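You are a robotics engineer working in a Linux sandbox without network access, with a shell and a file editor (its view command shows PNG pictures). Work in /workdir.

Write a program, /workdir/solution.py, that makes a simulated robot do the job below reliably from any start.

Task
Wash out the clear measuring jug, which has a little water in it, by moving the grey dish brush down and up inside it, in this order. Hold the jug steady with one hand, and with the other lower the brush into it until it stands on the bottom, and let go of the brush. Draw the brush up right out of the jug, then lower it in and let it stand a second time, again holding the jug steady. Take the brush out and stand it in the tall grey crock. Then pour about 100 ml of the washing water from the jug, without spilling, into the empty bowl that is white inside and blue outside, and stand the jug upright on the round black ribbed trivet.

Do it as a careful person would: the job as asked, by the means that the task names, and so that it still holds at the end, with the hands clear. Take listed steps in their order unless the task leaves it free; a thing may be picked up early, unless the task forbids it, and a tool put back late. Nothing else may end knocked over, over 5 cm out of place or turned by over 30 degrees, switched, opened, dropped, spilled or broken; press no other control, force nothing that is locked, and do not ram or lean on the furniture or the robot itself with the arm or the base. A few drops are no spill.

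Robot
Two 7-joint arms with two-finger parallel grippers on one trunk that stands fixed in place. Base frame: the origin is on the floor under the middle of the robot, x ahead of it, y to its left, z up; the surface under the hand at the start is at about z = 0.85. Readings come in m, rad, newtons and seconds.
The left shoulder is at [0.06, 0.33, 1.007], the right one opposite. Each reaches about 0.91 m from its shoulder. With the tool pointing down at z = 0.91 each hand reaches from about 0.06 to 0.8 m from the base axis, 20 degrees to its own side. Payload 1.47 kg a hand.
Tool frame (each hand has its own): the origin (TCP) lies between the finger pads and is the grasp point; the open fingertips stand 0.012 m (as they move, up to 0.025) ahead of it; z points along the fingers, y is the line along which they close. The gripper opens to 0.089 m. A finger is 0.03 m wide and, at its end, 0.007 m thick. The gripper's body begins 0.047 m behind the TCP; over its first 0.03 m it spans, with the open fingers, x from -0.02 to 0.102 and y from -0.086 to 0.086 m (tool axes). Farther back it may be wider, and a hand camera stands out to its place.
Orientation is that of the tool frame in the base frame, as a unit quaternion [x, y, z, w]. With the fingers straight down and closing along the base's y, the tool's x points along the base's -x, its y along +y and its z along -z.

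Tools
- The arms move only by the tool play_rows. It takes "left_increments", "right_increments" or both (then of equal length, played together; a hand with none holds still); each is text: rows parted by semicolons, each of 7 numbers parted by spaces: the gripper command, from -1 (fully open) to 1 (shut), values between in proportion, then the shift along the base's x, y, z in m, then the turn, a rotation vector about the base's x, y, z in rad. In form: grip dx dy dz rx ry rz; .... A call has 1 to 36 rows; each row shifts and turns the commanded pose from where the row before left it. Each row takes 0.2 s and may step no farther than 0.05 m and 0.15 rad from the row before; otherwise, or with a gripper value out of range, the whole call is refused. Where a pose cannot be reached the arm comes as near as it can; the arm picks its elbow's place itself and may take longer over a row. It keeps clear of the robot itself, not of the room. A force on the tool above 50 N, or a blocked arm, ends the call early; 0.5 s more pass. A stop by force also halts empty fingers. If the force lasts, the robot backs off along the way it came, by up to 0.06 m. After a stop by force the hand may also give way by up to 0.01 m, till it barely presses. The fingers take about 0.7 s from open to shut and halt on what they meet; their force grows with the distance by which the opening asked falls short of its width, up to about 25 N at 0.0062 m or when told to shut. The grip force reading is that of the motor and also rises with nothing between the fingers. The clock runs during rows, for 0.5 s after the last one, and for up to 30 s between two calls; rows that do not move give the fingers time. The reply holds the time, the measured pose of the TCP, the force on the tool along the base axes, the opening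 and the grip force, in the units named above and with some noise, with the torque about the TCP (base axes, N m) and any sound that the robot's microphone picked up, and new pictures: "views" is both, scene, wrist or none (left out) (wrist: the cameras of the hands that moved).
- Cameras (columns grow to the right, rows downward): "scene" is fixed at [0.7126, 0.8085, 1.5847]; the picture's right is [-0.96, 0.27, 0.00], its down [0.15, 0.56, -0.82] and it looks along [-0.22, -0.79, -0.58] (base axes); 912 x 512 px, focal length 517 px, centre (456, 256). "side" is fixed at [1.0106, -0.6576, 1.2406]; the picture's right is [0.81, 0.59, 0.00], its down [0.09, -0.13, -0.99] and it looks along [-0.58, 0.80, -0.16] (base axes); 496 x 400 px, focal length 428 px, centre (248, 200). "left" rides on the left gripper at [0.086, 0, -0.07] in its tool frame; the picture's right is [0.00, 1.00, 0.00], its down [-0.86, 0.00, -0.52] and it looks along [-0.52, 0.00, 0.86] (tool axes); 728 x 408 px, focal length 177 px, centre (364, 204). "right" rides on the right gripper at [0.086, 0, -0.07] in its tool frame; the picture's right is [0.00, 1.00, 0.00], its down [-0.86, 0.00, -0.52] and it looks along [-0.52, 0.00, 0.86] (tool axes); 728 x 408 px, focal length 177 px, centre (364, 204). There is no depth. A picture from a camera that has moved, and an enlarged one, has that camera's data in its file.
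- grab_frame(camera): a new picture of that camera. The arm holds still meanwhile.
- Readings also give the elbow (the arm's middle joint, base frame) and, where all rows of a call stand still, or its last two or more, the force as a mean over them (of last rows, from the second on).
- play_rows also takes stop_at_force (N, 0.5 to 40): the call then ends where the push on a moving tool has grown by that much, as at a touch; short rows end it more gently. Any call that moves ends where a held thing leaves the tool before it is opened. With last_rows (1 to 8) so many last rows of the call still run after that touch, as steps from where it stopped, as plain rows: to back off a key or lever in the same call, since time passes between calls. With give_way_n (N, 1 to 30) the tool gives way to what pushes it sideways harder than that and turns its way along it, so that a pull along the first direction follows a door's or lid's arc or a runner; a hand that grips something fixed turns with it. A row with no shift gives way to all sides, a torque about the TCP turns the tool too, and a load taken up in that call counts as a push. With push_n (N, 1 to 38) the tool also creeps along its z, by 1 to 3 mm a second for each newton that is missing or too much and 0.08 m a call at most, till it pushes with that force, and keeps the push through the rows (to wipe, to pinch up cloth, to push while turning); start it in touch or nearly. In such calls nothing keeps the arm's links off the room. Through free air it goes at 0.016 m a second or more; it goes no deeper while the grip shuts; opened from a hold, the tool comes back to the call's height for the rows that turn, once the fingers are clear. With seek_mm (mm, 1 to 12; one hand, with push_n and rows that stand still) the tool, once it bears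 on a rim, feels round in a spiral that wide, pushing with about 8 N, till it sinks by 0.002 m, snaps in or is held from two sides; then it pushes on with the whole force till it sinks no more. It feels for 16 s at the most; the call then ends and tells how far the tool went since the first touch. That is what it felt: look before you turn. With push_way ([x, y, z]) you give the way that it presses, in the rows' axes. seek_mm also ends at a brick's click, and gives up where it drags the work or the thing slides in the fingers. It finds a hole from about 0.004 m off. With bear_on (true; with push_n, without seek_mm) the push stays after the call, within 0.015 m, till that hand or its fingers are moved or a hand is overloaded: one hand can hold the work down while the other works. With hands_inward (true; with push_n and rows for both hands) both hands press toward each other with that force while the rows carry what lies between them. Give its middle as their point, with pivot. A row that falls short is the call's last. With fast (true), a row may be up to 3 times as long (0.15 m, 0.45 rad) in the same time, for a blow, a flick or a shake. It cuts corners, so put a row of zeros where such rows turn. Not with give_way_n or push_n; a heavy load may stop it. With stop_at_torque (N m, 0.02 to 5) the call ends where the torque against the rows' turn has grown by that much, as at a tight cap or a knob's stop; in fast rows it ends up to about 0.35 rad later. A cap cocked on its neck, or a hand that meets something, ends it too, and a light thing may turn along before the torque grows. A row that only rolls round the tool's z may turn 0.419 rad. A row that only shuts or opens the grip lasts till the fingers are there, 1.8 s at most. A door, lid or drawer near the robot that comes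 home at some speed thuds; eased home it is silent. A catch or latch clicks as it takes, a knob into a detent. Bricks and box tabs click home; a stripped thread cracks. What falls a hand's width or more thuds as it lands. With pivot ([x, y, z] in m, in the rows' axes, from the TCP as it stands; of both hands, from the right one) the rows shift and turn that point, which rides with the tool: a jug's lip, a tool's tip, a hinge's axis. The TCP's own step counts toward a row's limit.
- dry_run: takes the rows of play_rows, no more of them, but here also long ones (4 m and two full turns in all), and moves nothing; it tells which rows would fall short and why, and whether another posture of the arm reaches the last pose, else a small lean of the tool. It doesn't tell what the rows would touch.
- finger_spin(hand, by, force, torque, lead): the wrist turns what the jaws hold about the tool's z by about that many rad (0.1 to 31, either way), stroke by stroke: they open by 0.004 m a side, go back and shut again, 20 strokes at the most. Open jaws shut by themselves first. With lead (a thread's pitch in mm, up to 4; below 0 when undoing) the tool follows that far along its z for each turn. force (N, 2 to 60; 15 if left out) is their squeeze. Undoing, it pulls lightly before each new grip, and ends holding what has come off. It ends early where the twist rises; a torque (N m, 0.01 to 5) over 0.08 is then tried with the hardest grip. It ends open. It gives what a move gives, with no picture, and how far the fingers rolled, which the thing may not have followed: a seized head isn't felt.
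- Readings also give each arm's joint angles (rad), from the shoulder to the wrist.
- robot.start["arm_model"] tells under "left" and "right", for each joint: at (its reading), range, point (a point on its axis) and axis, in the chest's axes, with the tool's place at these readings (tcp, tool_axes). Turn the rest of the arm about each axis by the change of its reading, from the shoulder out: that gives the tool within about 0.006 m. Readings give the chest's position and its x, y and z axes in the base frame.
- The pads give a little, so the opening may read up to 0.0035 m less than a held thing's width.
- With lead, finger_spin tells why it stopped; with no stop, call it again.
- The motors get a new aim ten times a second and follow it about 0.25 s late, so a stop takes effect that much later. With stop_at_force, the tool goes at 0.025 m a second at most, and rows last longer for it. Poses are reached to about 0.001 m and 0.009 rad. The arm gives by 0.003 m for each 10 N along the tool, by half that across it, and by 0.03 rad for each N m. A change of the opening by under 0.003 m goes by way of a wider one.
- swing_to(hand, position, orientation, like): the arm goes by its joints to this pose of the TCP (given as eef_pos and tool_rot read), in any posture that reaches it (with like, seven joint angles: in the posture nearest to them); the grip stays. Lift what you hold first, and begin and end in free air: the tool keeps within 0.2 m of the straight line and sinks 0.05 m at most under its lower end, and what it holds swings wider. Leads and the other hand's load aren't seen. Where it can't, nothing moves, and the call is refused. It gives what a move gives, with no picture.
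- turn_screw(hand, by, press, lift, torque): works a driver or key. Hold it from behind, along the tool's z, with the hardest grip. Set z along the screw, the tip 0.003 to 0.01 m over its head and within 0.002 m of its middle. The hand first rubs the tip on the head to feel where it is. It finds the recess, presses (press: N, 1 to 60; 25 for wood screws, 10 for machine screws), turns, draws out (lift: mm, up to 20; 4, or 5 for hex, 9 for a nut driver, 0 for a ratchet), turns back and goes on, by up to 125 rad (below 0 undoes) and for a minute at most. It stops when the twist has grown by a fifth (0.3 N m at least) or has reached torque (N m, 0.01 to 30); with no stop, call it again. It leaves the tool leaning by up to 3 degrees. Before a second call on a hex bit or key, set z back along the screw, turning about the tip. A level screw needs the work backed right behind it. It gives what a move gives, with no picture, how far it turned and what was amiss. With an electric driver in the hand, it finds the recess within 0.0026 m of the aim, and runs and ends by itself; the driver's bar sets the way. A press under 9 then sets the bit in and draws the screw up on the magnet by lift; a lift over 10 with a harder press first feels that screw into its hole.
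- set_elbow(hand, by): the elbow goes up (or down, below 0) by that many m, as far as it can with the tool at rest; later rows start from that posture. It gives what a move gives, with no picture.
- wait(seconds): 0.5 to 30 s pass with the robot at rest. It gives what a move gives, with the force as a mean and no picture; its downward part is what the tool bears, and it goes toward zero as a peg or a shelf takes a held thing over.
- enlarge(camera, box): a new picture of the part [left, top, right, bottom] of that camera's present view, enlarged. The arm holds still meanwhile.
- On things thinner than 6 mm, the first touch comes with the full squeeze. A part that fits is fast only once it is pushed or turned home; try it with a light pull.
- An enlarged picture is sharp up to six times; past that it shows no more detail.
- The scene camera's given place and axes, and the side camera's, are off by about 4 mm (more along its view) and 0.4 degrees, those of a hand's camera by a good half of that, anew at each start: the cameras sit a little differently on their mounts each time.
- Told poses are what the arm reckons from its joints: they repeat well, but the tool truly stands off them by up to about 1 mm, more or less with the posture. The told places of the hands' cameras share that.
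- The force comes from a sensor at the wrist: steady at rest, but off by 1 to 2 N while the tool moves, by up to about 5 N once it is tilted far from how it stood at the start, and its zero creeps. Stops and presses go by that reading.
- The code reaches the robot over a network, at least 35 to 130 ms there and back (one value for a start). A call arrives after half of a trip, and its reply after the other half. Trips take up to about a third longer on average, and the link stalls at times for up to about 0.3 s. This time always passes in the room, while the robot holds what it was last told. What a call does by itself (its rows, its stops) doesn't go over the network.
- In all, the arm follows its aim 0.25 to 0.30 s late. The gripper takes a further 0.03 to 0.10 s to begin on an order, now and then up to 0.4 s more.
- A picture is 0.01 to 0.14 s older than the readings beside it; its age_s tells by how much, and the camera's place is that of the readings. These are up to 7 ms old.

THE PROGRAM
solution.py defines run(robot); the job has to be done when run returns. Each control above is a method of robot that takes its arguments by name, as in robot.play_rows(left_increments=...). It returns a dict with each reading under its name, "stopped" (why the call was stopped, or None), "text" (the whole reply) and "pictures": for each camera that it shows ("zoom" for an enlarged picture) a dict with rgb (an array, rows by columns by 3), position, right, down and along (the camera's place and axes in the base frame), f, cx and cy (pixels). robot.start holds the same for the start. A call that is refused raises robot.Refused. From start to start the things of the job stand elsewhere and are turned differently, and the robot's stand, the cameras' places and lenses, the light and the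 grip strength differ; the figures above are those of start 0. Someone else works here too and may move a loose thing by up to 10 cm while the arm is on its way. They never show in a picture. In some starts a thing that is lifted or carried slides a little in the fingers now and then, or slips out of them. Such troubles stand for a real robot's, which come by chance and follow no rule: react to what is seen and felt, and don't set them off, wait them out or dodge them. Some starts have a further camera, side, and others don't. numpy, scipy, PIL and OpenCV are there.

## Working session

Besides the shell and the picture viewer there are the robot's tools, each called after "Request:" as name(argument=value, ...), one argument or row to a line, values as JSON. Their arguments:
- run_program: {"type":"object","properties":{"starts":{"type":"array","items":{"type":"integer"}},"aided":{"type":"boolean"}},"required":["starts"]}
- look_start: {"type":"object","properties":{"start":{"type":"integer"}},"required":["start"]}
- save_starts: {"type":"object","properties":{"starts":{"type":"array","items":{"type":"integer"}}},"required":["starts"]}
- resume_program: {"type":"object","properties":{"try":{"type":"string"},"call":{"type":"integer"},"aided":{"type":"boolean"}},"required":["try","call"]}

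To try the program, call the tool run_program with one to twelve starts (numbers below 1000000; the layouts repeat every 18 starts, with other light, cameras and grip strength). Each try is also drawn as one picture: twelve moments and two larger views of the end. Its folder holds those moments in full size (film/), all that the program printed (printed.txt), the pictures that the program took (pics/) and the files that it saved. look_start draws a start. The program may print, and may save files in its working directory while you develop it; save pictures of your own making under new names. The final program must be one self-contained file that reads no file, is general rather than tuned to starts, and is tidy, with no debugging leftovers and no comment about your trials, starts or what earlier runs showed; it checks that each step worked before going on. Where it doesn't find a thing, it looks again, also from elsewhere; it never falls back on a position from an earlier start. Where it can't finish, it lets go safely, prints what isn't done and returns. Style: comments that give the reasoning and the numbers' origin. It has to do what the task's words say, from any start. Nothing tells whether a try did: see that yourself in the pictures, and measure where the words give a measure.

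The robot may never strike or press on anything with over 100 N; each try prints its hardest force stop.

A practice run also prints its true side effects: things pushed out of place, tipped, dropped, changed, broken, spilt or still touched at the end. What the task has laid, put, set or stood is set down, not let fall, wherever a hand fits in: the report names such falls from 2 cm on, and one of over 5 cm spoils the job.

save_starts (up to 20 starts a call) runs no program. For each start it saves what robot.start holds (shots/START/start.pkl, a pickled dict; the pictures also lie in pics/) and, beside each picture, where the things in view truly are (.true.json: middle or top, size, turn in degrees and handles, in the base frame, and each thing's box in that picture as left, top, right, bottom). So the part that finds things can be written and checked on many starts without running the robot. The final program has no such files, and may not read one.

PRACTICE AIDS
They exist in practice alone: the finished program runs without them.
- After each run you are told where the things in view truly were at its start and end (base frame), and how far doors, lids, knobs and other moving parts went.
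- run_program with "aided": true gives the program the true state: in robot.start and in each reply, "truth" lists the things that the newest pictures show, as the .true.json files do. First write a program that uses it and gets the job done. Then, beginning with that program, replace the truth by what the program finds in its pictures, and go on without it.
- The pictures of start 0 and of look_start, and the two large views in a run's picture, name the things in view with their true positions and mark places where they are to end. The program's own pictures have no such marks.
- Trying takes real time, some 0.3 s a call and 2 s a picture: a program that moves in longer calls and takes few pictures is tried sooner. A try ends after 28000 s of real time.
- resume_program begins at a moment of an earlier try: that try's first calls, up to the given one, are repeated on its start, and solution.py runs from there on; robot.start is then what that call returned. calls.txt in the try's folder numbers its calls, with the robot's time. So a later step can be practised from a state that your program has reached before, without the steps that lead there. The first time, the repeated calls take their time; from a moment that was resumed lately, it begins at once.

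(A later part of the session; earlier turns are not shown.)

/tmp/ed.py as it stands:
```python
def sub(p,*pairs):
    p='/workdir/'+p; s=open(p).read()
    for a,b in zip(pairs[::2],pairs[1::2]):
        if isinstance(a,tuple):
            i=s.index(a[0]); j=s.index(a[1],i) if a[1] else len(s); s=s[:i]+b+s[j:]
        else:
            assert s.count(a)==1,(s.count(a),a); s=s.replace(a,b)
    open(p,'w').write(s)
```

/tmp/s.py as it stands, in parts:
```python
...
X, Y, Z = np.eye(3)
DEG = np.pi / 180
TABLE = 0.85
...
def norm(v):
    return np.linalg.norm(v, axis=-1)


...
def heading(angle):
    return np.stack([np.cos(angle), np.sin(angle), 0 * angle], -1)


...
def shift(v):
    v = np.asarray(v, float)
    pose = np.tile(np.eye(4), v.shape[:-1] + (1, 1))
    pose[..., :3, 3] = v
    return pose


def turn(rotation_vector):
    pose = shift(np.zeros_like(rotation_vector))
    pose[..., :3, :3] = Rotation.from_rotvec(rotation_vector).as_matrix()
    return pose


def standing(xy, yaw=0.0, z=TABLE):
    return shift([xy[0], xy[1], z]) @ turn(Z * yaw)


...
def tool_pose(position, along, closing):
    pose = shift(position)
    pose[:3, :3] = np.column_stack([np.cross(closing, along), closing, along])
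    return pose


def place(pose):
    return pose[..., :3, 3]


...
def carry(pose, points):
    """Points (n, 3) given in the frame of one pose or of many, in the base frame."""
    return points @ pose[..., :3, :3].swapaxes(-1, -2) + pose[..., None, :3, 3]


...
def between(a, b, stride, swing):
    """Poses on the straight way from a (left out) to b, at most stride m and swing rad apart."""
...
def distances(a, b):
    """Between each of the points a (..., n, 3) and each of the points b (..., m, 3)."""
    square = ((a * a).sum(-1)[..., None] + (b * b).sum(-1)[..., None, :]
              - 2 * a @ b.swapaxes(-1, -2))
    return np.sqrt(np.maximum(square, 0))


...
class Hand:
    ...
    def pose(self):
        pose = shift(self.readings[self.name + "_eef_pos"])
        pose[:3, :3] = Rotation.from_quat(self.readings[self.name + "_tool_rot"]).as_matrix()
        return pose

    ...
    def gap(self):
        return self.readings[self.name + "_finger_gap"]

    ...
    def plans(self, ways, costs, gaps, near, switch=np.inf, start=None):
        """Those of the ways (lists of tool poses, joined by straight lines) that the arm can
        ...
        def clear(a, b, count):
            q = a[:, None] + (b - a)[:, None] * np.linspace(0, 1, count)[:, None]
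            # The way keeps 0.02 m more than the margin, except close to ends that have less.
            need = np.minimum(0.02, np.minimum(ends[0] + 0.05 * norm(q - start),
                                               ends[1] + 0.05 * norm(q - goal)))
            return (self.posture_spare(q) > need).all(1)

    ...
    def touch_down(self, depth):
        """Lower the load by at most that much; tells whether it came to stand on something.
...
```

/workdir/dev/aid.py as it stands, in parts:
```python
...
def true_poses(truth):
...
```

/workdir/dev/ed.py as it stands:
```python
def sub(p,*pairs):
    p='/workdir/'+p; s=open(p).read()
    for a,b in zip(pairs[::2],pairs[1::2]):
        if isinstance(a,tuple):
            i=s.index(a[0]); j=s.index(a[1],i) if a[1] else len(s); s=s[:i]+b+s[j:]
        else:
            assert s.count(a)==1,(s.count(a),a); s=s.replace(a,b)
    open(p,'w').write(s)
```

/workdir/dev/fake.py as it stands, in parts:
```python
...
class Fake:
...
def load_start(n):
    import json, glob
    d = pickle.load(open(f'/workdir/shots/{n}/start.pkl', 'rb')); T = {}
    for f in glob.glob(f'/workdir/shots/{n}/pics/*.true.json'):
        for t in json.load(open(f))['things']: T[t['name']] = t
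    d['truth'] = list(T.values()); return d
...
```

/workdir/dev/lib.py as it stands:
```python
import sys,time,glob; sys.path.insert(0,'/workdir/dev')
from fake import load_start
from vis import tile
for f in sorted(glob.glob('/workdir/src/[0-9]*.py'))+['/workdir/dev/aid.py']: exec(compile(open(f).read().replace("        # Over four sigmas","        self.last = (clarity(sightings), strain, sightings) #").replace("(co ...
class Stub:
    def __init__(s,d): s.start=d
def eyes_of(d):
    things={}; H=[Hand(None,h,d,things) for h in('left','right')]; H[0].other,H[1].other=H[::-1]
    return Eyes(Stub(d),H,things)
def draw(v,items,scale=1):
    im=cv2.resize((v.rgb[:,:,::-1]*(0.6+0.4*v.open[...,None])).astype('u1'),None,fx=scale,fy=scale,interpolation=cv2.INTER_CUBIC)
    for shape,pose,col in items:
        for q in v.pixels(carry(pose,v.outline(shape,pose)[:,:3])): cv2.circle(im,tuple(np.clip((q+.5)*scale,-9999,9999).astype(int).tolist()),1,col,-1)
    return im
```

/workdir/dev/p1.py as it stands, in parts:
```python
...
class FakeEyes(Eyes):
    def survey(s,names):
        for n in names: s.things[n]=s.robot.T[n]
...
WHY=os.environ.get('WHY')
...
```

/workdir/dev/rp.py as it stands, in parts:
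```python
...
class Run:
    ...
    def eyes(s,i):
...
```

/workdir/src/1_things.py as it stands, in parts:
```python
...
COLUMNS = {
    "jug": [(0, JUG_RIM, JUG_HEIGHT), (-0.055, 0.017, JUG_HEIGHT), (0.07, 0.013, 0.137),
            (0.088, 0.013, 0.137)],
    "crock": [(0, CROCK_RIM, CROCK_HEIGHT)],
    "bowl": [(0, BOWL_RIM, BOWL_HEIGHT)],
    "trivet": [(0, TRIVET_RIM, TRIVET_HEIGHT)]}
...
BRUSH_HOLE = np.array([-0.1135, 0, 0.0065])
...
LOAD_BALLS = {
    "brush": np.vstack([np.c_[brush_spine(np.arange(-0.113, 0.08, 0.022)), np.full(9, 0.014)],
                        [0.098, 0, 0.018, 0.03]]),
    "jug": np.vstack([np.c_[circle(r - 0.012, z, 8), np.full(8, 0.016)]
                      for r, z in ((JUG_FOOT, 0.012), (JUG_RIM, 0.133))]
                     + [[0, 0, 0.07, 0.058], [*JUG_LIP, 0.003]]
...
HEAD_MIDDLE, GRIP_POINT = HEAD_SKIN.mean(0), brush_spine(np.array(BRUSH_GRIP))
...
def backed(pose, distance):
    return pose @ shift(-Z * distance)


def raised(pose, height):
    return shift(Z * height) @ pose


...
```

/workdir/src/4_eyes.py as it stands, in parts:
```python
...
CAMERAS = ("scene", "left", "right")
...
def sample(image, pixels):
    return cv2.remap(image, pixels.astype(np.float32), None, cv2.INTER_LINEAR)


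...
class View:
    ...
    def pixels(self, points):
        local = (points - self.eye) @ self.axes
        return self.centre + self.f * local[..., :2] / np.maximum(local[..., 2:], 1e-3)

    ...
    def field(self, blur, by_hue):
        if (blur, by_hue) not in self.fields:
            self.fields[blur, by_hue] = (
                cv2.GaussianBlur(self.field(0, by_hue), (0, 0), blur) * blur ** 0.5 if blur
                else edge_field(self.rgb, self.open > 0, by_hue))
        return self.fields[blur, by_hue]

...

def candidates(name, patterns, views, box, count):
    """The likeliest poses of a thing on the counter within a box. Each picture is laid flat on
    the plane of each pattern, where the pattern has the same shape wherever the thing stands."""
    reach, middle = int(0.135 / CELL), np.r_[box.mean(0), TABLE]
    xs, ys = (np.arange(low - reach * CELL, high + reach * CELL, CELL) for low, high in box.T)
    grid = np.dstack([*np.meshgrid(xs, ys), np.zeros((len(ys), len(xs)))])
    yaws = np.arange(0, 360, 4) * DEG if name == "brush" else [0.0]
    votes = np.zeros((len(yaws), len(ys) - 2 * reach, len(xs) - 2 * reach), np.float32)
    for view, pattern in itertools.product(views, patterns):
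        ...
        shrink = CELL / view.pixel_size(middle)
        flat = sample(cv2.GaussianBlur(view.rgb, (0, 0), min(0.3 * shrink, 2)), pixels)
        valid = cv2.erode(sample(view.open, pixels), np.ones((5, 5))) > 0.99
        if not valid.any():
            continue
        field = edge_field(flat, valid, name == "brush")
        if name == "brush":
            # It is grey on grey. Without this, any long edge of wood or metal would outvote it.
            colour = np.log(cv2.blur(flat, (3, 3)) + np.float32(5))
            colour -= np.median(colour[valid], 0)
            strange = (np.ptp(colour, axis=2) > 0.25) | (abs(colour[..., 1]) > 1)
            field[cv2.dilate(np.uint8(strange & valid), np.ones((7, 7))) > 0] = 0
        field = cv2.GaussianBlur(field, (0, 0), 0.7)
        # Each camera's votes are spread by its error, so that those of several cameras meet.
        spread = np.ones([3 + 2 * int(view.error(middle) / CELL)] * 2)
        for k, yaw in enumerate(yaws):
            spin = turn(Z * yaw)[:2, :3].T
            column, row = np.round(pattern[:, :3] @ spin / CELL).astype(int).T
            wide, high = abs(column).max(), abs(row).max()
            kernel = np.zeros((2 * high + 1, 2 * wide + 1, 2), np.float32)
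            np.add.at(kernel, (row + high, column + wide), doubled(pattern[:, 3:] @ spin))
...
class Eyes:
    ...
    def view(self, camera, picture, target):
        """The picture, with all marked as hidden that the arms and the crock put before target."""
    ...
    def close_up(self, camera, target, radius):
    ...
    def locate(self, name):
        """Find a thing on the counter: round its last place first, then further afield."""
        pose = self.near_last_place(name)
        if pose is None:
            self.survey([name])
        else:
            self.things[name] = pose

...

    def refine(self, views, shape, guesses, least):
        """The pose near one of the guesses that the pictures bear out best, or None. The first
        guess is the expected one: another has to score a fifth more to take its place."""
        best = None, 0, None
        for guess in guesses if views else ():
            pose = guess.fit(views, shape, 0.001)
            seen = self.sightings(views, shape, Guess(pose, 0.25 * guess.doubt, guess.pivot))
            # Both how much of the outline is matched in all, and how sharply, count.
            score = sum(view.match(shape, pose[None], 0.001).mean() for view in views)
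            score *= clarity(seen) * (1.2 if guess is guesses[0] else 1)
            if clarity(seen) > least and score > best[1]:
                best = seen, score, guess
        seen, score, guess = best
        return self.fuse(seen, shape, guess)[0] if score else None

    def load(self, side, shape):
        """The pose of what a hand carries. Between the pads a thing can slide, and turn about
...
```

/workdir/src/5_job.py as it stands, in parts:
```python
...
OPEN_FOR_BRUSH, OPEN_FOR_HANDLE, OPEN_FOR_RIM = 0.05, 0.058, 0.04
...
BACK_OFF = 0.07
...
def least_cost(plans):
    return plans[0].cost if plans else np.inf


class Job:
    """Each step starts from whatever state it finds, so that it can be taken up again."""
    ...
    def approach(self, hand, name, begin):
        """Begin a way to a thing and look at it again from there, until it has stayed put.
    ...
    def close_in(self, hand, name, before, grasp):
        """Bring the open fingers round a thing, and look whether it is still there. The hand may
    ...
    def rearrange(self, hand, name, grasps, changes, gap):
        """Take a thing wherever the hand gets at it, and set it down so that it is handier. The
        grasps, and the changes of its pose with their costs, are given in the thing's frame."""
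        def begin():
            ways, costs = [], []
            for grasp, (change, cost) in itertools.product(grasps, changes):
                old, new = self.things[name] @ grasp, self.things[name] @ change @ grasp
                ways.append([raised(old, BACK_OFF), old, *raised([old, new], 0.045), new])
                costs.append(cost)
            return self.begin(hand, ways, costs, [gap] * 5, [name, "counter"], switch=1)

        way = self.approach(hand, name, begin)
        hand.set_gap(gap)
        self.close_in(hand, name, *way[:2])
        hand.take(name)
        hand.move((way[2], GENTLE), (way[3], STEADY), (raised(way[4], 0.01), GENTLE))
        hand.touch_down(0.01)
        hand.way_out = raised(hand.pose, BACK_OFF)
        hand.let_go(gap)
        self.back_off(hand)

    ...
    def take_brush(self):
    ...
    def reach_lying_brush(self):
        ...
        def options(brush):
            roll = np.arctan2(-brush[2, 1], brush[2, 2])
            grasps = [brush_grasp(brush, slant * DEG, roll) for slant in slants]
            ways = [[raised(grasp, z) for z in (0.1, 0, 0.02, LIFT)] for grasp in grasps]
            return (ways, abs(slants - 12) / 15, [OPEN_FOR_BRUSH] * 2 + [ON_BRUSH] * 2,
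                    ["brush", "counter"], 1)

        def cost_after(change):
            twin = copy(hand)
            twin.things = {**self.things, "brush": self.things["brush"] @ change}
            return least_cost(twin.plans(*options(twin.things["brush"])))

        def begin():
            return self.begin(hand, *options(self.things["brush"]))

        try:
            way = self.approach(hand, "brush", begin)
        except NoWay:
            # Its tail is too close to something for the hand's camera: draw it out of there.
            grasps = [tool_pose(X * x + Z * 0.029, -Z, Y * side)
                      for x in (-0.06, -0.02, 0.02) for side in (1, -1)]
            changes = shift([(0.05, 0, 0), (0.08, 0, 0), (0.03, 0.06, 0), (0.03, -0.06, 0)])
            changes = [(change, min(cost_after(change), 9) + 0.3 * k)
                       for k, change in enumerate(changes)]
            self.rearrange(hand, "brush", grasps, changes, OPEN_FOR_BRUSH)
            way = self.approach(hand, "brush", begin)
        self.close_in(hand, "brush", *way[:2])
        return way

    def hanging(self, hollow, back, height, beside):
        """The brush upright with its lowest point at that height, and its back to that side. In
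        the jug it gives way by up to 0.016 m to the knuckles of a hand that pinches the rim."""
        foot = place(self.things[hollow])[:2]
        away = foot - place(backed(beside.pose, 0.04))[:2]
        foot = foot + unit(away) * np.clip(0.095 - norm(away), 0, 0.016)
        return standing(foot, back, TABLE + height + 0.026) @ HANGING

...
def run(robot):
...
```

View /workdir/runs/028_start138/film.png

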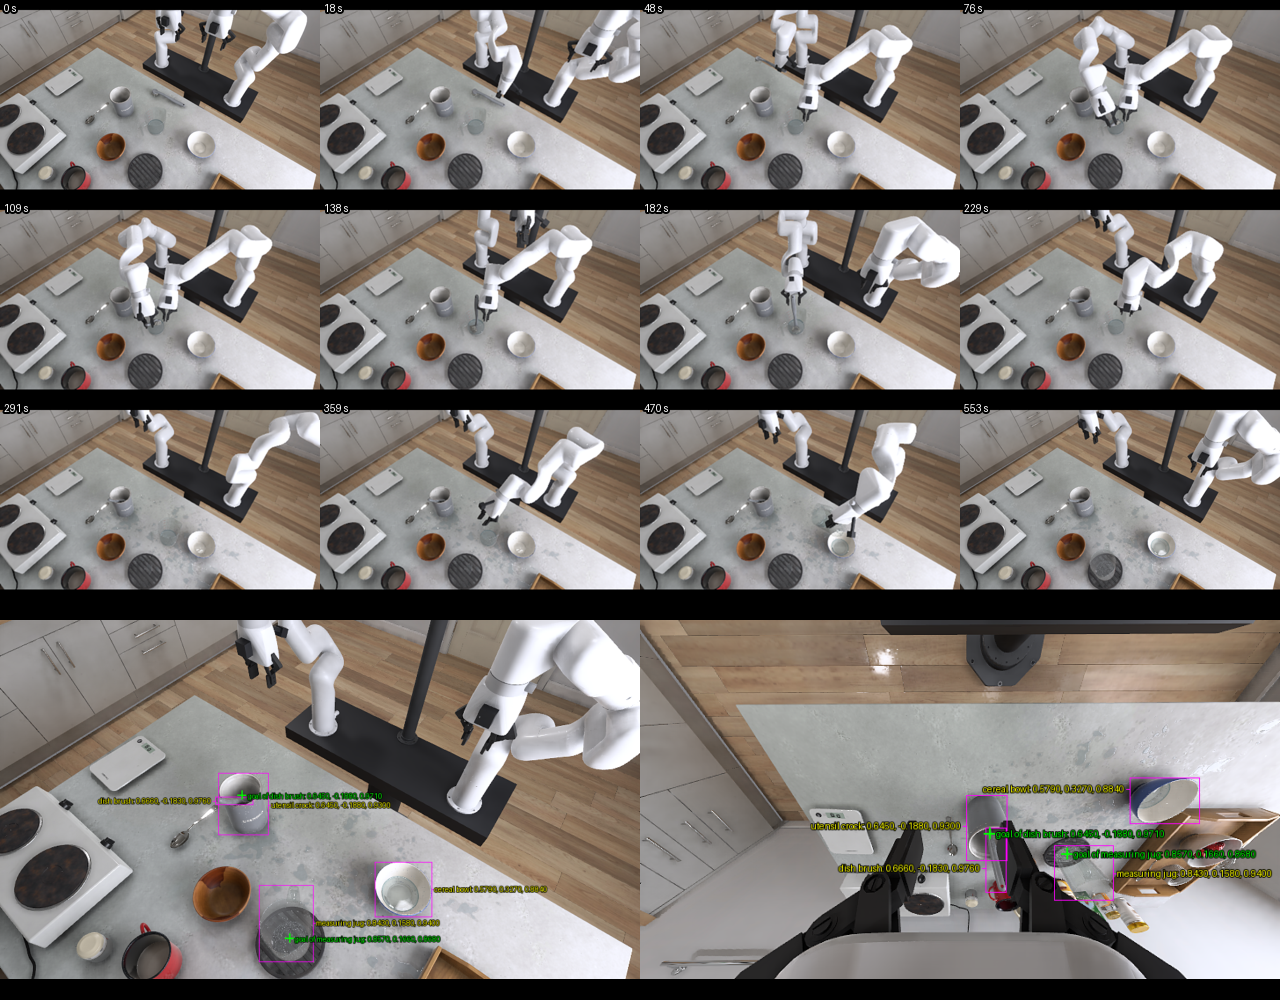

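View /workdir/runs/028_start141/film.png

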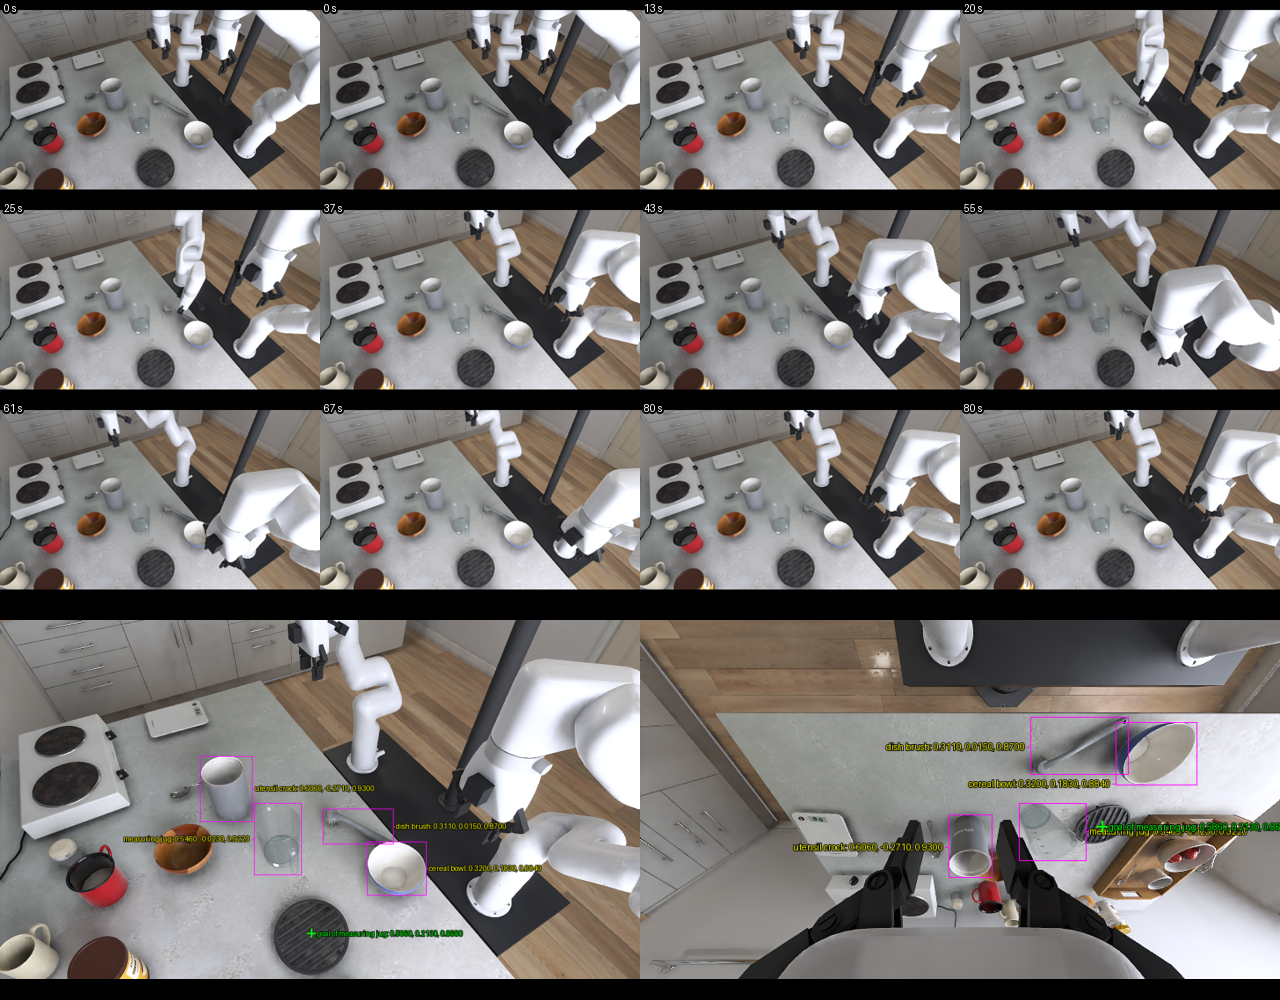

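```bash
cd /workdir; grep -H 'held thing left' runs/0*/log.txt | sed 's/runs.//; s/.log.txt//; s/gaps.*stopped/ /; s/: the held.*measured one//' | cut -c1-150; cd dev; export OMP_NUM_THREADS=1; python3 - <<'E'
from rp import *
for n in ('028_start137','028_start138'):
  for i,r in enumerate(Run(n).rec):
    t=[t for t in r['truth'] if 'jug' in t['name']][0]
    if 14<i<38: print(n[-3:],i,r['name'],r['args'][:1],t['centre'],t['yaw'],t.get('tilt'),r['readings']['left_finger_force'])
E
cat pw.py
```

```text
008_start3:147.1 play_rows pour>take_jug>move   in row 5 (left hand) 
008_start3:147.8 play_rows _run_code>recover>set_gap   in row 1 (left hand) 
011_start22:22.6 play_rows take_brush>move   in row 7 (right hand) 
021_start102:38.2 swing_to steady_jug>close_in_on_jug>travel   (right hand) 
021_start102:165.7 play_rows put_brush_away>take_brush>move   in row 13 (right hand) 
021_start90:221.3 play_rows pour>move   in row 12 (left hand) 
027_start126:141.8 play_rows put_brush_away>take_brush>move   in row 15 (right hand) thud
027_start90:35.5 play_rows wash>take_brush>move   in row 6 (right hand) 
028_start137:183.1 play_rows pour>take_jug>move   in row 11 (left hand) 
028_start138:126.7 play_rows put_brush_away>take_brush>move   in row 15 (right hand) 
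028_start138:270.6 play_rows pour>take_jug>move   in row 12 (left hand) 
137 15 standing_brush ['crock'] [0.46, 0.052, 0.922] -145.0 0 0.1
137 16 locate ['jug'] [0.46, 0.052, 0.922] -145.0 0 0.1
137 17 locate ['jug'] [0.46, 0.052, 0.922] -145.0 0 0.0
137 18 near_last_place ['jug'] [0.46, 0.052, 0.922] -145.0 0 0.0
137 19 locate ['jug'] [0.388, 0.061, 0.922] -138.0 0 0.2
137 20 locate ['jug'] [0.388, 0.061, 0.922] -138.0 0 0.0
137 21 near_last_place ['jug'] [0.388, 0.061, 0.922] -138.0 0 0.2
137 22 load ['left'] [0.392, 0.063, 1.037] -141.0 3 27.8
137 23 locate ['bowl'] [0.335, 0.328, 1.027] 35.0 4 27.9
137 24 load ['left'] [0.335, 0.328, 1.026] 35.0 4 27.9
137 25 locate ['jug'] [0.409, 0.079, 0.922] 41.0 0 0.0
137 26 locate ['jug'] [0.409, 0.079, 0.922] 41.0 0 0.1
137 27 near_last_place ['jug'] [0.409, 0.079, 0.922] 41.0 0 0.0
137 28 load ['left'] [0.409, 0.079, 1.043] 40.0 1 28.3
137 29 locate ['bowl'] [0.276, 0.362, 1.034] 77.0 2 27.6
137 30 load ['left'] [0.277, 0.362, 1.034] 77.0 2 27.6
137 31 load ['left'] [0.285, 0.381, 1.038] 76.0 59 28.2
137 32 locate ['bowl'] [0.285, 0.381, 1.038] 76.0 59 28.2
137 33 water_in_bowl [] [0.286, 0.383, 1.037] 76.0 59 27.4
137 34 load ['left'] [0.286, 0.383, 1.037] 76.0 59 27.4
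137 35 locate ['bowl'] [0.286, 0.383, 1.037] 76.0 59 27.4
137 36 water_in_bowl [] [0.285, 0.382, 1.037] 76.0 59 27.8
137 37 load ['left'] [0.285, 0.382, 1.037] 76.0 59 27.8
138 15 locate ['crock'] [0.642, 0.053, 0.922] -14.0 0 0.0
138 16 load ['right'] [0.642, 0.053, 0.922] -14.0 0 0.0
138 17 locate ['crock'] [0.642, 0.053, 0.922] -14.0 0 0.1
138 18 standing_brush ['crock'] [0.642, 0.053, 0.922] -14.0 0 0.1
138 19 locate ['jug'] [0.642, 0.053, 0.922] -14.0 0 0.1
138 20 locate ['jug'] [0.642, 0.053, 0.922] -14.0 0 0.1
138 21 near_last_place ['jug'] [0.642, 0.053, 0.922] -14.0 0 0.1
138 22 locate ['jug'] [0.621, 0.069, 0.922] 106.0 0 0.2
138 23 near_last_place ['jug'] [0.621, 0.069, 0.922] 106.0 0 0.0
138 24 locate ['jug'] [0.649, 0.145, 0.922] -35.0 0 0.0
138 25 locate ['jug'] [0.649, 0.145, 0.922] -35.0 0 0.1
138 26 near_last_place ['jug'] [0.649, 0.145, 0.922] -35.0 0 0.0
138 27 locate ['jug'] [0.625, 0.149, 0.922] -156.0 0 0.0
138 28 near_last_place ['jug'] [0.625, 0.149, 0.922] -156.0 0 0.0
138 29 load ['left'] [0.625, 0.146, 1.044] -154.0 1 23.1
138 30 locate ['bowl'] [0.503, 0.26, 1.032] -140.0 2 22.9
138 31 load ['left'] [0.503, 0.26, 1.032] -140.0 2 22.9
138 32 locate ['jug'] [0.634, 0.142, 0.922] -131.0 0 0.1
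138 33 locate ['jug'] [0.634, 0.142, 0.922] -131.0 0 0.0
138 34 near_last_place ['jug'] [0.634, 0.142, 0.922] -131.0 0 0.0
138 35 load ['left'] [0.634, 0.14, 1.043] -130.0 1 22.9
138 36 locate ['bowl'] [0.561, 0.227, 1.033] -99.0 1 23.0
138 37 load ['left'] [0.561, 0.227, 1.034] -99.0 1 23.0
# pw.py RUN LOOK 'job.step(...)' : replay the planner (fake robot) from the state after a recorded look, with reasons
import sys,os; A=sys.argv[1:]; sys.argv=['x','0','0']
exec(open('/workdir/dev/p1.py').read())
D=pickle.load(open(glob.glob(f'/workdir/runs/*{A[0]}')[-1]+'/rec.pkl','rb')); r=D['rec'][int(A[1])]
d=dict(r['readings'],pictures=D['plain']); f=Fake(vars(lib),d); f.gap={h:d[h+'_finger_gap'] for h in f.gap}; job=Job(f); job.things.update(r['after']); f.T=dict(r['after'])
if r['name']=='standing_brush': job.things['brush']=r['out']
for h in job.hands: h.load,h.hold=r['loads'][h.name]; h.command=1-2*h.gap/FULL_GAP
try: exec(A[2])
except Trouble as t: print('TROUBLE',t)
print(*LOG)
```

```bash
cd /workdir/dev; export OMP_NUM_THREADS=1; cat p1.py; grep look ../runs/028_start141/log.txt | head; python3 pw.py 028_start141 4 'print({k:place(v).round(3) for k,v in job.things.items()}); job.reach_lying_brush()'
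```

```text
# offline check of the planning: fake robot, true places.  p1.py A B [jitter]
import lib, traceback
from lib import *
from fake import Fake
class FakeEyes(Eyes):
    def survey(s,names):
        for n in names: s.things[n]=s.robot.T[n]
    def seen(s,tag,shape,pose):
        target=carry(pose,shape(Z)[:,:3]).mean(0); v=[s.view(c,p,target).sight(shape,pose) for c,p in s.plain.items()]
        f=[x.name for x in traceback.extract_stack() if x.name not in('seen','near_last_place','close_in','check_brush','locate','has_moved','approach','load','check_load','standing_brush','find_brush','close_in_on_jug')][-1]
        if max(v)<float(os.environ.get('SEE',0.45)): LOG.append(f'<{tag}@{f[:7]} '+','.join('%d'%(x*10) for x in v)+'>')
    def locate(s,n): s.seen(n,LOOKS[n].shape,s.things[n])
    def near_last_place(s,n): s.seen('soft'+n,LOOKS[n].shape,s.things[n]); return s.things[n]
    def load(s,side,shape): h=s.hands[side]; s.seen('load',shape,h.pose@h.hold); return h.pose@h.hold
    def standing_brush(s,h): s.seen('in'+h,brush_outline if h=='jug' else tail_outline,s.things['brush']); return s.things['brush']
    def water_in_bowl(s):
        c=[]; P=s.things['bowl']; wall=circle(.051,.026,90)
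        for cam,p in s.plain.items():
            v=s.view(cam,p,place(P)+Z*.06); rays=carry(inverse(P),v.eye[None])-wall; at=wall+rays*(BOWL_HEIGHT-wall[:,2:])/rays[:,2:]
            c.append(int(((norm(at[:,:2])<BOWL_RIM-.008)&v.shown(carry(P,wall))).sum()*(v.sight(bowl_outline,P)>IN_SIGHT)))
        if sum(c)<45: LOG.append(f'<water {c}>')
        return 100
    def jug_on_trivet(s): s.seen('ontrivet',drained_jug_outline,s.things['jug']); return True
lib.Eyes=FakeEyes
def td(s,depth): s.move((raised(s.pose,-depth+(0.025 if s.load=='brush' else 0.012)),CREEPING)); return True
Hand.touch_down=td
import os, collections
WHY=os.environ.get('WHY')
def why(s,ways,costs,gaps,near,switch=99,**kw):
    loads=[s.load if k<=switch else None if s.load else near[0] for k in range(len(gaps))]
    C=collections.Counter()
    for wi,w in enumerate(ways):
        hold=s.hold if s.load or switch>50 else inverse(w[switch])@s.things[near[0]]
        path=[(0,w[0])]+[(k,p) for k in range(1,len(w)) for p in between(w[k-1],w[k],.03,.12)]; bad=None
        for k,p in path:
            if s.tool_spare(p,gaps[k],loads[k],hold,near)<=0:
                b=np.c_[tool_balls(p,gaps[k],loads[k],hold)]; tch=np.r_[IS_FINGER,np.ones(len(b)-len(IS_FINGER),bool)]
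                g={n:(np.where(tch,9,v-b[:,3]) if n in near else v-b[:,3]-.012) for n,v in s.clearances(b[:,:3],loads[k],near).items()}
                n=min(g,key=lambda n:g[n].min()); bad=(k,n,int(g[n].argmin())); break
        if not bad:
            q,u=s.arm.solve(s.guesses(60),w[0]); q=q[u]; bad='ok' if len(q) else 'noik'
            for k,p in path:
                if not len(q): break
                ch=s.arm.step(q,p)[0]; r,e=s.arm.step(q+ch,p); q=q+ch+r
                ok=np.array([s.arm_spare(q,loads[k],hold)>0,s.arm.slack(q)>.04,e<.03,norm(ch)<.6])
                if not ok.all(0).any():
                    j=int(ok[:,0].argmin()); bad=(k,['arm','slack','err','sing'][j])
                    if j==0:
                        g={n:(v-LINK_BALLS[5:,4]-.022) for n,v in s.clearances(s.arm.link_balls(q[0])[0][5:],loads[k],()).items()}; n=min(g,key=lambda n:g[n].min()); bad+=(n,int(g[n].argmin())+5) if g[n].min()<0 else('self',)
                    if j==1: bad+=(int(np.minimum(q[0]-s.arm.low,s.arm.high-q[0]).argmin())+1,)
                q=q[ok.all(0)]
        C[(wi//18,bad) if len(ways)>200 else bad]+=1
    if len(ways)>200:
        for g in range(len(ways)//18): print(g,[(k[1],v) for k,v in C.most_common() if k[0]==g][:7])
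    else: print(C.most_common(24))
bg=Hand.begin; pl=Hand.plans; LOG=[]; ALL=[]
def plans(s,*a,**k): r=pl(s,*a,**k); ALL.extend(r); return r
def begin(s,ways,*a,**k):
    t=time.process_time(); f=[x.name for x in traceback.extract_stack() if x.name not in('begin','<lambda>','approach','close_in_on_jug')][-1]; LOG.append(f[:8]+':'); ALL.clear(); t0=s.robot.t
    try: w=bg(s,ways,*a,**k)
    except Trouble:
        if WHY: why(s,ways,*a,**k)
        raise
    if WHY==f: why(s,ways,*a,**k)
    i=[k for k,x in enumerate(ways) if np.allclose(x,w)][0]; c=[p.cost for p in ALL if len(p.way)>=len(w) and np.allclose(p.way[-len(w):],w)][-1]
    LOG[-1]+=f"{i//18 if f=='take_jug' else i//24 if 'bring' in f else i}/{c:.1f}"+(f"({time.process_time()-t:.0f}s)" if time.process_time()-t>2.5 else '')+(f"[{s.robot.t-t0:.0f}]" if s.robot.t-t0>8 else '')
    if c<2 and f not in('steady_jug','take_jug','rearrange') and '[' not in LOG[-1]: LOG.pop()
    return w
Hand.begin=begin; Hand.plans=plans
jit=float(sys.argv[3]) if len(sys.argv)>3 else 0
for n in range(int(sys.argv[1]),int(sys.argv[2])):
    d=load_start(n%36); f=Fake(vars(lib),d); T=true_poses(d['truth']); rng=np.random.default_rng(n); LOG.clear(); t=time.process_time()
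    for k in('crock','bowl','trivet'): T[k]=standing(place(T[k]))
    def foot(k,p): return np.c_[carry(p,LOAD_BALLS['brush'][:,:3]*[1,1,0]),LOAD_BALLS['brush'][:,3]] if k=='brush' else np.array([[*carry(p,X[None]*o)[0],r] for o,r,h in COLUMNS[k]])
    if jit:
      for k in T:
        for _ in range(50):
            p=shift(heading(np.array(rng.uniform(0,7)))*rng.uniform(0,jit))@T[k]@turn(Z*rng.uniform(-4,4)*(k in('jug','brush'))); a=foot(k,p)
            if a[:,0].min()>0.2 and all((distances(a[:,:3],foot(m,T[m])[:,:3])-a[:,3:]-foot(m,T[m])[:,3]).min()>0.035 for m in T if m!=k): T[k]=p; break
    if WHY: print({k:np.round(place(p)[:2],2).tolist() for k,p in T.items()})
    f.T=T; f.closed=lambda h: .0245 if h=='right' else .008 if f.gap[h]<.01 or abs(f.gap[h]-.04)<.003 else .022
    try: run(f); r='ok'
    except Trouble as e: r='FAIL '+str(e)
    print(n,'yaw %.0f %.0f'%(bearing(T['jug'][:3,0])/DEG,bearing(T['brush'][:3,0])/DEG),r,'t=%.0f cpu=%.0f'%(f.t,time.process_time()-t),*LOG,flush=True)
   look 0 survey [['crock', 'bowl', 'trivet', 'jug', 'brush']] ['scene', 'left', 'right'] 7.2s None
   look 1 locate ['brush'] ['scene', 'left', 'right'] 1.1s None
   look 2 locate ['brush'] ['scene', 'right'] 0.9s None
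   look 3 locate ['brush'] ['scene', 'left', 'right'] 1.1s None
   look 4 locate ['brush'] ['scene', 'left', 'right'] 1.1s None
   look 5 locate ['brush'] ['scene', 'left', 'right'] 1.0s None
   look 6 locate ['brush'] ['scene', 'left', 'right'] 1.0s None
{'crock': array([ 0.604, -0.27 ,  0.85 ]), 'bowl': array([0.319, 0.183, 0.85 ]), 'trivet': array([0.583, 0.211, 0.85 ]), 'jug': array([ 0.544, -0.038,  0.85 ]), 'brush': array([0.308, 0.017, 0.85 ])}
TROUBLE the right hand cannot get to the brush
reach_ly: rearrang:
```

```bash
cd /workdir/dev; export OMP_NUM_THREADS=1; WHY=1 python3 pw.py 028_start141 4 'job.reach_lying_brush()'; python3 - <<'E'
from rp import *
# what the other worker has moved in the recorded aided runs
for f in sorted(glob.glob('../runs/0[12]*/rec.pkl')):
    D=pickle.load(open(f,'rb'))['rec']; P={}
    for i,r in enumerate(D):
        for t in r['truth']:
            n=t['name']; c=np.array(t.get('centre',t.get('top',[0,0,0])))
            held=[l for l,h in r['loads'].values() if l and l in n]
            if n in P and not held and not P[n][1] and norm(c-P[n][0])>.02 and abs(c[2]-P[n][0][2])<.004 and abs(t.get('yaw',0)-P[n][2])<3: print(f.split('/')[2],i,n,P[n][0],(c-P[n][0]).round(3),r['where'][-3:])
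            P[n]=c,held,t.get('yaw',0)
E
```

```text
[((1, 'bowl', 14), 4)]
[((2, 'bowl', 15), 16), ((1, 'bowl', 11), 4), ((1, 'bowl', 5), 4)]
TROUBLE the right hand cannot get to the brush
reach_ly: rearrang:
012_start38 3 dish brush [ 0.441 -0.163  0.87 ] [-0.029 -0.075  0.   ] ['reach_lying_brush', 'approach', 'has_moved']
013_start54 3 dish brush [ 0.36  -0.149  0.87 ] [0.059 0.042 0.   ] ['wash', 'take_brush', 'find_brush']
013_start64 3 dish brush [ 0.352 -0.261  0.87 ] [0.059 0.013 0.   ] ['wash', 'take_brush', 'find_brush']
015_start74 4 dish brush [ 0.441 -0.163  0.87 ] [-0.029 -0.074  0.   ] ['reach_lying_brush', 'approach', 'has_moved']
021_start92 4 dish brush [ 0.441 -0.163  0.87 ] [-0.028 -0.074  0.   ] ['reach_lying_brush', 'approach', 'has_moved']
027_start110 4 dish brush [ 0.441 -0.163  0.87 ] [-0.029 -0.074  0.   ] ['reach_lying_brush', 'approach', 'has_moved']
028_start139 3 dish brush [ 0.5   -0.129  0.87 ] [-0.068  0.002  0.   ] ['take_brush', 'reach_lying_brush', 'close_in']
028_start141 3 dish brush [ 0.332 -0.072  0.87 ] [-0.021  0.087  0.   ] ['wash', 'take_brush', 'find_brush']
```

```bash
cd /workdir/dev; export OMP_NUM_THREADS=1; cat > p2.py <<'E'
# p2.py NAME A B [n] : one thing shifted by 5..10 cm (no turn), tight clearances; brush: only take_brush is played
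import sys; A=sys.argv[1:]; sys.argv=['x','0','0']
exec(open('/workdir/dev/p1.py').read())
def foot(k,p): return np.c_[carry(p,LOAD_BALLS['brush'][:,:3]*[1,1,0]),LOAD_BALLS['brush'][:,3]] if k=='brush' else np.array([[*carry(p,X[None]*o)[0],r] for o,r,h in COLUMNS[k]])
k=A[0]; C=collections.Counter(); import io,contextlib
for n in range(int(A[1]),int(A[2])):
  for j in (map(int,os.environ['J'].split()) if 'J' in os.environ else range(int(A[3]))):
    d=load_start(n); f=Fake(vars(lib),d); T=true_poses(d['truth']); rng=np.random.default_rng([n,j]); LOG.clear(); t=time.process_time()
    for m in('crock','bowl','trivet'): T[m]=standing(place(T[m]))
    front=min(foot(m,T[m])[:,0].min() for m in T)-.04
    for _ in range(300):
        p=shift(heading(np.array(rng.uniform(0,7)))*rng.uniform(.05,.1))@T[k]; a=foot(k,p)
        g={m:(distances(a[:,:3],foot(m,T[m])[:,:3])-a[:,3:]-foot(m,T[m])[:,3]).min() for m in T if m!=k}; m=min(g,key=g.get)
        if a[:,0].min()>front and 0.003<g[m]<float(os.environ.get('G',.05)): T[k]=p; break
    else: continue
    f.T=T; f.closed=lambda h: .0245 if h=='right' else .008 if f.gap[h]<.01 or abs(f.gap[h]-.04)<.003 else .022
    if k=='brush':
        try: job=Job(f); job.survey(); job.take_brush(); r='ok'
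        except Trouble as e: r='FAIL '+str(e)
    else:
        o=io.StringIO()
        with contextlib.redirect_stdout(sys.stdout if WHY else o): run(f)
        o=o.getvalue(); r='ok' if o.startswith('Done') else ('FAIL ' if 'Not done' in o else 'retry ')+o.split('\n')[0][10:]
    C[r[:4]+' rearr'*any('rearr' in x for x in LOG)]+=1
    if r!='ok': print(n,j,m,'%.3f'%g[m],r,'cpu=%.0f'%(time.process_time()-t),*LOG[:(5 if k=='brush' else 0)],flush=True)
print(C)
E
(timeout 560 python3 p2.py brush 0 9 10 > /tmp/a0.txt 2>&1 &  timeout 560 python3 p2.py brush 9 18 10 > /tmp/a1.txt 2>&1; wait); cut -c1-130 /tmp/a0.txt /tmp/a1.txt | sed 's/the right hand cannot get to the//'
```

```text
1 0 jug 0.011 FAIL  brush cpu=0 reach_ly: rearrang:
1 1 jug 0.011 FAIL  brush cpu=0 reach_ly: rearrang:
1 2 jug 0.006 FAIL  brush cpu=0 reach_ly: rearrang:
1 5 jug 0.007 FAIL  brush cpu=0 reach_ly: rearrang:
1 6 jug 0.012 FAIL  brush cpu=0 reach_ly: rearrang:
2 0 jug 0.003 FAIL  brush cpu=0 reach_ly: rearrang:
2 1 crock 0.012 FAIL  brush cpu=0 reach_ly: rearrang:
2 2 crock 0.008 FAIL  brush cpu=0 reach_ly: rearrang:
2 3 jug 0.010 FAIL  brush cpu=0 reach_ly: rearrang:
2 9 jug 0.009 FAIL  brush cpu=0 reach_ly: rearrang:
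5 6 jug 0.012 FAIL  brush cpu=0 reach_ly: rearrang:
5 9 jug 0.022 FAIL  brush cpu=0 reach_ly: rearrang:
8 4 jug 0.010 FAIL  brush cpu=0 reach_ly: rearrang:
Counter({'ok': 58, 'ok rearr': 19, 'FAIL rearr': 13})
13 7 crock 0.004 FAIL  brush cpu=0 reach_ly: rearrang:
13 8 jug 0.008 FAIL  brush cpu=0 reach_ly: rearrang:
14 1 crock 0.011 FAIL  brush cpu=0 reach_ly: rearrang:
14 3 crock 0.007 FAIL  brush cpu=0 reach_ly: rearrang:
14 5 crock 0.012 FAIL  brush cpu=0 reach_ly: rearrang:
14 9 crock 0.010 FAIL  brush cpu=0 reach_ly: rearrang:
15 1 bowl 0.006 FAIL  brush cpu=0 reach_ly: rearrang:
15 4 bowl 0.007 FAIL  brush cpu=0 reach_ly: rearrang:
17 7 bowl 0.011 FAIL  brush cpu=0 reach_ly: rearrang:
Counter({'ok': 59, 'ok rearr': 22, 'FAIL rearr': 9})
```

```bash
cd /workdir/dev; export OMP_NUM_THREADS=1; python3 - <<'E'
from ed import sub
sub('src/5_job.py',
'''                ways.append([raised(old, BACK_OFF), old, *raised([old, new], 0.045), new])
''','''                # It rises aslant, away from whatever it lies against.
                lifted = raised([between(old, new, 0.04, 0.15)[0], new], 0.045)
                ways.append([backed(old, BACK_OFF), old, *lifted, new])
''',
'''        hand.touch_down(0.01)
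        hand.way_out = raised(hand.pose, BACK_OFF)
''','''        hand.touch_down(0.01)
        hand.way_out = backed(hand.pose, BACK_OFF)
''',
('        def cost_after(change):','        self.close_in(hand, "brush", *way[:2])'),
'''        def cost_after(change):
            twin = copy(hand)
            twin.things = {**self.things, "brush": self.things["brush"] @ change}
            return least_cost(twin.plans(*options(twin.things["brush"])))

        def begin():
            return self.begin(hand, *options(self.things["brush"]))

        try:
            way = self.approach(hand, "brush", begin)
        except NoWay:
            self.draw_brush_clear(cost_after)
            way = self.approach(hand, "brush", begin)
''',
'''    def hanging(self''','''    def draw_brush_clear(self, cost_after):
        """The brush lies too close to something to be taken by its tail: take it wherever the
        hand fits, and lay it a little aside."""
        brush = self.things["brush"]
        grasps = [tool_pose(X * x + Z * 0.029, X * np.sin(slant) - Z * np.cos(slant), Y * side)
                  for x in (-0.08, -0.05, -0.02, 0.01, 0.04) for slant in (0, -0.4, 0.4)
                  for side in (1, -1)]
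        changes = [(shift(heading(angle) * far), 15 * far)
                   for angle in np.arange(0, 360, 45) * DEG for far in (0.04, 0.08)]
        changes += [(shift(HEAD_MIDDLE) @ turn(Z * angle) @ shift(-HEAD_MIDDLE), 2 * abs(angle))
                    for angle in (-0.8, -0.4, 0.4, 0.8)]
        # The counter is only known to reach as near to the robot as the things on it do.
        ends = np.array([BRUSH_HOLE, HEAD_MIDDLE])
        front = min(*carry(brush, ends)[:, 0], *(pose[0, 3] - 0.03 for pose in self.things.values()))
        changes = [(change, cost + min(cost_after(change), 9)) for change, cost in changes
                   if carry(brush @ change, ends)[:, 0].min() > front - 0.005]
        self.rearrange(self.brush_hand, "brush", grasps, changes, OPEN_FOR_BRUSH)

    def hanging(self''')
E
(timeout 570 python3 p2.py brush 0 9 10 > /tmp/a0.txt 2>&1 &  timeout 570 python3 p2.py brush 9 18 10 > /tmp/a1.txt 2>&1; wait); cut -c1-130 /tmp/a0.txt /tmp/a1.txt | sed 's/the right hand cannot get to the//'
```

```text
2 0 jug 0.003 FAIL  brush cpu=0 reach_ly: rearrang:
2 1 crock 0.012 FAIL  brush cpu=0 reach_ly: rearrang:
2 2 crock 0.008 FAIL  brush cpu=0 reach_ly: rearrang:
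2 3 jug 0.010 FAIL  brush cpu=0 reach_ly: rearrang:
2 4 crock 0.036 FAIL  brush cpu=1 reach_ly: rearrang:246/10.3 reach_ly:
2 5 crock 0.017 FAIL  brush cpu=0 reach_ly: rearrang:266/11.3 reach_ly:
2 6 jug 0.027 FAIL  brush cpu=0 reach_ly: rearrang:
2 7 jug 0.018 FAIL  brush cpu=0 reach_ly: rearrang:
2 8 crock 0.046 FAIL  brush cpu=1 reach_ly: rearrang:280/10.9 reach_ly:
2 9 jug 0.009 FAIL  brush cpu=0 reach_ly: rearrang:
5 0 jug 0.044 FAIL  brush cpu=0 reach_ly: rearrang:240/10.6 reach_ly:
5 6 jug 0.012 FAIL  brush cpu=0 reach_ly: rearrang:
5 9 jug 0.022 FAIL  brush cpu=0 reach_ly: rearrang:
Counter({'ok': 58, 'ok rearr': 19, 'FAIL rearr': 13})
13 8 jug 0.008 FAIL  brush cpu=1 reach_ly: rearrang:
Counter({'ok': 59, 'ok rearr': 30, 'FAIL rearr': 1})
```

```bash
cd /workdir/dev; export OMP_NUM_THREADS=1; python3 - <<'E'
from lib import *
for s in range(18):
    d=load_start(s); T=true_poses(d['truth']); e=eyes_of(d); xs=np.arange(.1,.5,.004); o=[]
    for c in ('scene','right'):
        v=e.view(c,e.plain[c],np.array([.4,0,TABLE])); g=np.array([[[x,y,TABLE] for y in np.arange(-.45,-.3,.01)] for x in xs]); col=np.log(sample(v.rgb,v.pixels(g))+5.); p=np.median(col,1); p-=p[-10:].mean(0)
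        bad=(np.ptp(p,axis=1)>.2)|(abs(p[:,1])>.7); o.append(round(xs[np.flatnonzero(bad).max()],3) if bad.any() else None)
    print(s,*o,'brush ends',carry(T['brush'],np.array([BRUSH_HOLE,HEAD_MIDDLE]))[:,0].round(2),'others',round(min(T[k][0,3] for k in T if k!='brush'),2))
E
```

```text
0 0.28 0.276 brush ends [0.37 0.35] others 0.42
1 0.216 0.232 brush ends [0.33 0.31] others 0.32
2 0.284 0.276 brush ends [0.48 0.41] others 0.54
3 0.452 0.316 brush ends [0.38 0.43] others 0.47
4 0.28 0.276 brush ends [0.51 0.32] others 0.45
5 0.26 0.276 brush ends [0.35 0.44] others 0.48
6 0.32 0.324 brush ends [0.43 0.46] others 0.41
7 0.216 0.228 brush ends [0.29 0.28] others 0.34
8 0.276 0.276 brush ends [0.39 0.38] others 0.37
9 0.276 0.276 brush ends [0.34 0.39] others 0.37
10 0.28 0.276 brush ends [0.39 0.32] others 0.44
11 0.18 0.18 brush ends [0.47 0.26] others 0.26
12 0.324 0.32 brush ends [0.39 0.43] others 0.58
13 0.448 0.28 brush ends [0.39 0.6 ] others 0.4
14 0.332 0.324 brush ends [0.49 0.39] others 0.41
15 0.196 0.228 brush ends [0.27 0.38] others 0.32
16 0.176 0.224 brush ends [0.34 0.38] others 0.33
17 0.28 0.28 brush ends [0.45 0.46] others 0.37
```

```bash
cd /workdir/dev; export OMP_NUM_THREADS=1; python3 - <<'E'
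from ed import sub
sub('src/4_eyes.py',
'''            colour = np.log(cv2.blur(flat, (3, 3)) + np.float32(5))
            colour -= np.median(colour[valid], 0)
            strange = (np.ptp(colour, axis=2) > 0.25) | (abs(colour[..., 1]) > 1)
            field[cv2.dilate(np.uint8(strange & valid), np.ones((7, 7))) > 0] = 0
''','''            field[cv2.dilate(np.uint8(not_grey(flat, valid)), np.ones((7, 7))) > 0] = 0
''',
'''def candidates(name''','''def not_grey(image, valid):
    """Where an image, most of which shows the counter, has another hue or brightness than that."""
    colour = np.log(cv2.blur(image, (3, 3)) + np.float32(5))
    colour -= np.median(colour[valid], 0) if valid.any() else 0
    return valid & ((np.ptp(colour, axis=2) > 0.25) | (abs(colour[..., 1]) > 1))


def candidates(name''',
'''    def refine(self, views''','''    def counter_edge(self):
        """The x that best divides the grey of the counter from the floor in front of it."""
        xs, ys = np.arange(0.1, 0.75, 0.005), np.arange(-0.4, 0.4, 0.005)
        grid, votes = np.array([[(x, y, TABLE) for y in ys] for x in xs]), 0
        for camera in CAMERAS:
            view = self.close_up(camera, grid.mean((0, 1)), np.inf)
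            valid = sample(view.open, view.pixels(grid)) > 0.99
            votes += 2 * not_grey(sample(view.rgb, view.pixels(grid)), valid) - valid
        return xs[np.cumsum(votes.sum(1) + 1).argmax()]

    def refine(self, views''')
sub('src/5_job.py',
('        # The counter is only known','        self.rearrange(self.brush_hand'),
'''        ends, edge = np.array([BRUSH_HOLE, HEAD_MIDDLE]), self.eyes.counter_edge()
        changes = [(change, cost + min(cost_after(change), 9)) for change, cost in changes
                   if carry(brush @ change, ends)[:, 0].min() > edge + 0.02]
''')
E
python3 - <<'E'
from rp import *
o=[]
for s in range(38):
    d=load_start(s); e=eyes_of(d); e.close_up=lambda c,t,r: e.view(c,e.plain[c],t); o.append((s%18,round(float(e.counter_edge()),3)))
print(sorted(o))
E
python3 - <<'E'
from ed import sub
sub('dev/p1.py',"    def locate(s,n)","    def counter_edge(s): return s.robot.edge\n    def locate(s,n)","f=Fake(vars(lib),d); T=","f=Fake(vars(lib),d); f.edge=EDGE[n%18]; T=","lib.Eyes=FakeEyes","lib.Eyes=FakeEyes; EDGE=[.28,.23,.28,.32,.28,.28,.325,.23,.28,.28,.28,.18,.325,.28,.325,.23,.23,.28]")
sub('dev/p2.py',"f=Fake(vars(lib),d); T=","f=Fake(vars(lib),d); f.edge=EDGE[n%18]; T=","front=min(foot(m,T[m])[:,0].min() for m in T)-.04","front=f.edge+.015")
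sub('dev/pw.py',"job=Job(f);","f.edge=EDGE[int(A[0].split('start')[1])%18]; job=Job(f);")
E
(timeout 500 python3 p2.py brush 0 9 10 > /tmp/a0.txt 2>&1 &  timeout 500 python3 p2.py brush 9 18 10 > /tmp/a1.txt 2>&1; wait); cut -c1-130 /tmp/a0.txt /tmp/a1.txt | sed 's/the right hand cannot get to the//'
```

```text
[(0, 0.27), (0, 0.27), (0, 0.275), (1, 0.22), (1, 0.22), (1, 0.225), (2, 0.27), (2, 0.27), (3, 0.315), (3, 0.32), (4, 0.27), (4, 0.275), (5, 0.27), (5, 0.275), (6, 0.32), (6, 0.325), (7, 0.215), (7, 0.225), (8, 0.27), (8, 0.275), (9, 0.265), (9, 0.27), (10, 0.27), (10, 0.275), (11, 0.17), (11, 0.17), (12, 0.32), (12, 0.32), (13, 0.275), (13, 0.275), (14, 0.32), (14, 0.325), (15, 0.22), (15, 0.225), (16, 0.215), (16, 0.225), (17, 0.27), (17, 0.275)]
5 9 jug 0.022 FAIL  brush cpu=1 reach_ly: rearrang:
Counter({'ok': 58, 'ok rearr': 31, 'FAIL rearr': 1})
13 8 jug 0.008 FAIL  brush cpu=1 reach_ly: rearrang:
Counter({'ok': 59, 'ok rearr': 30, 'FAIL rearr': 1})
```

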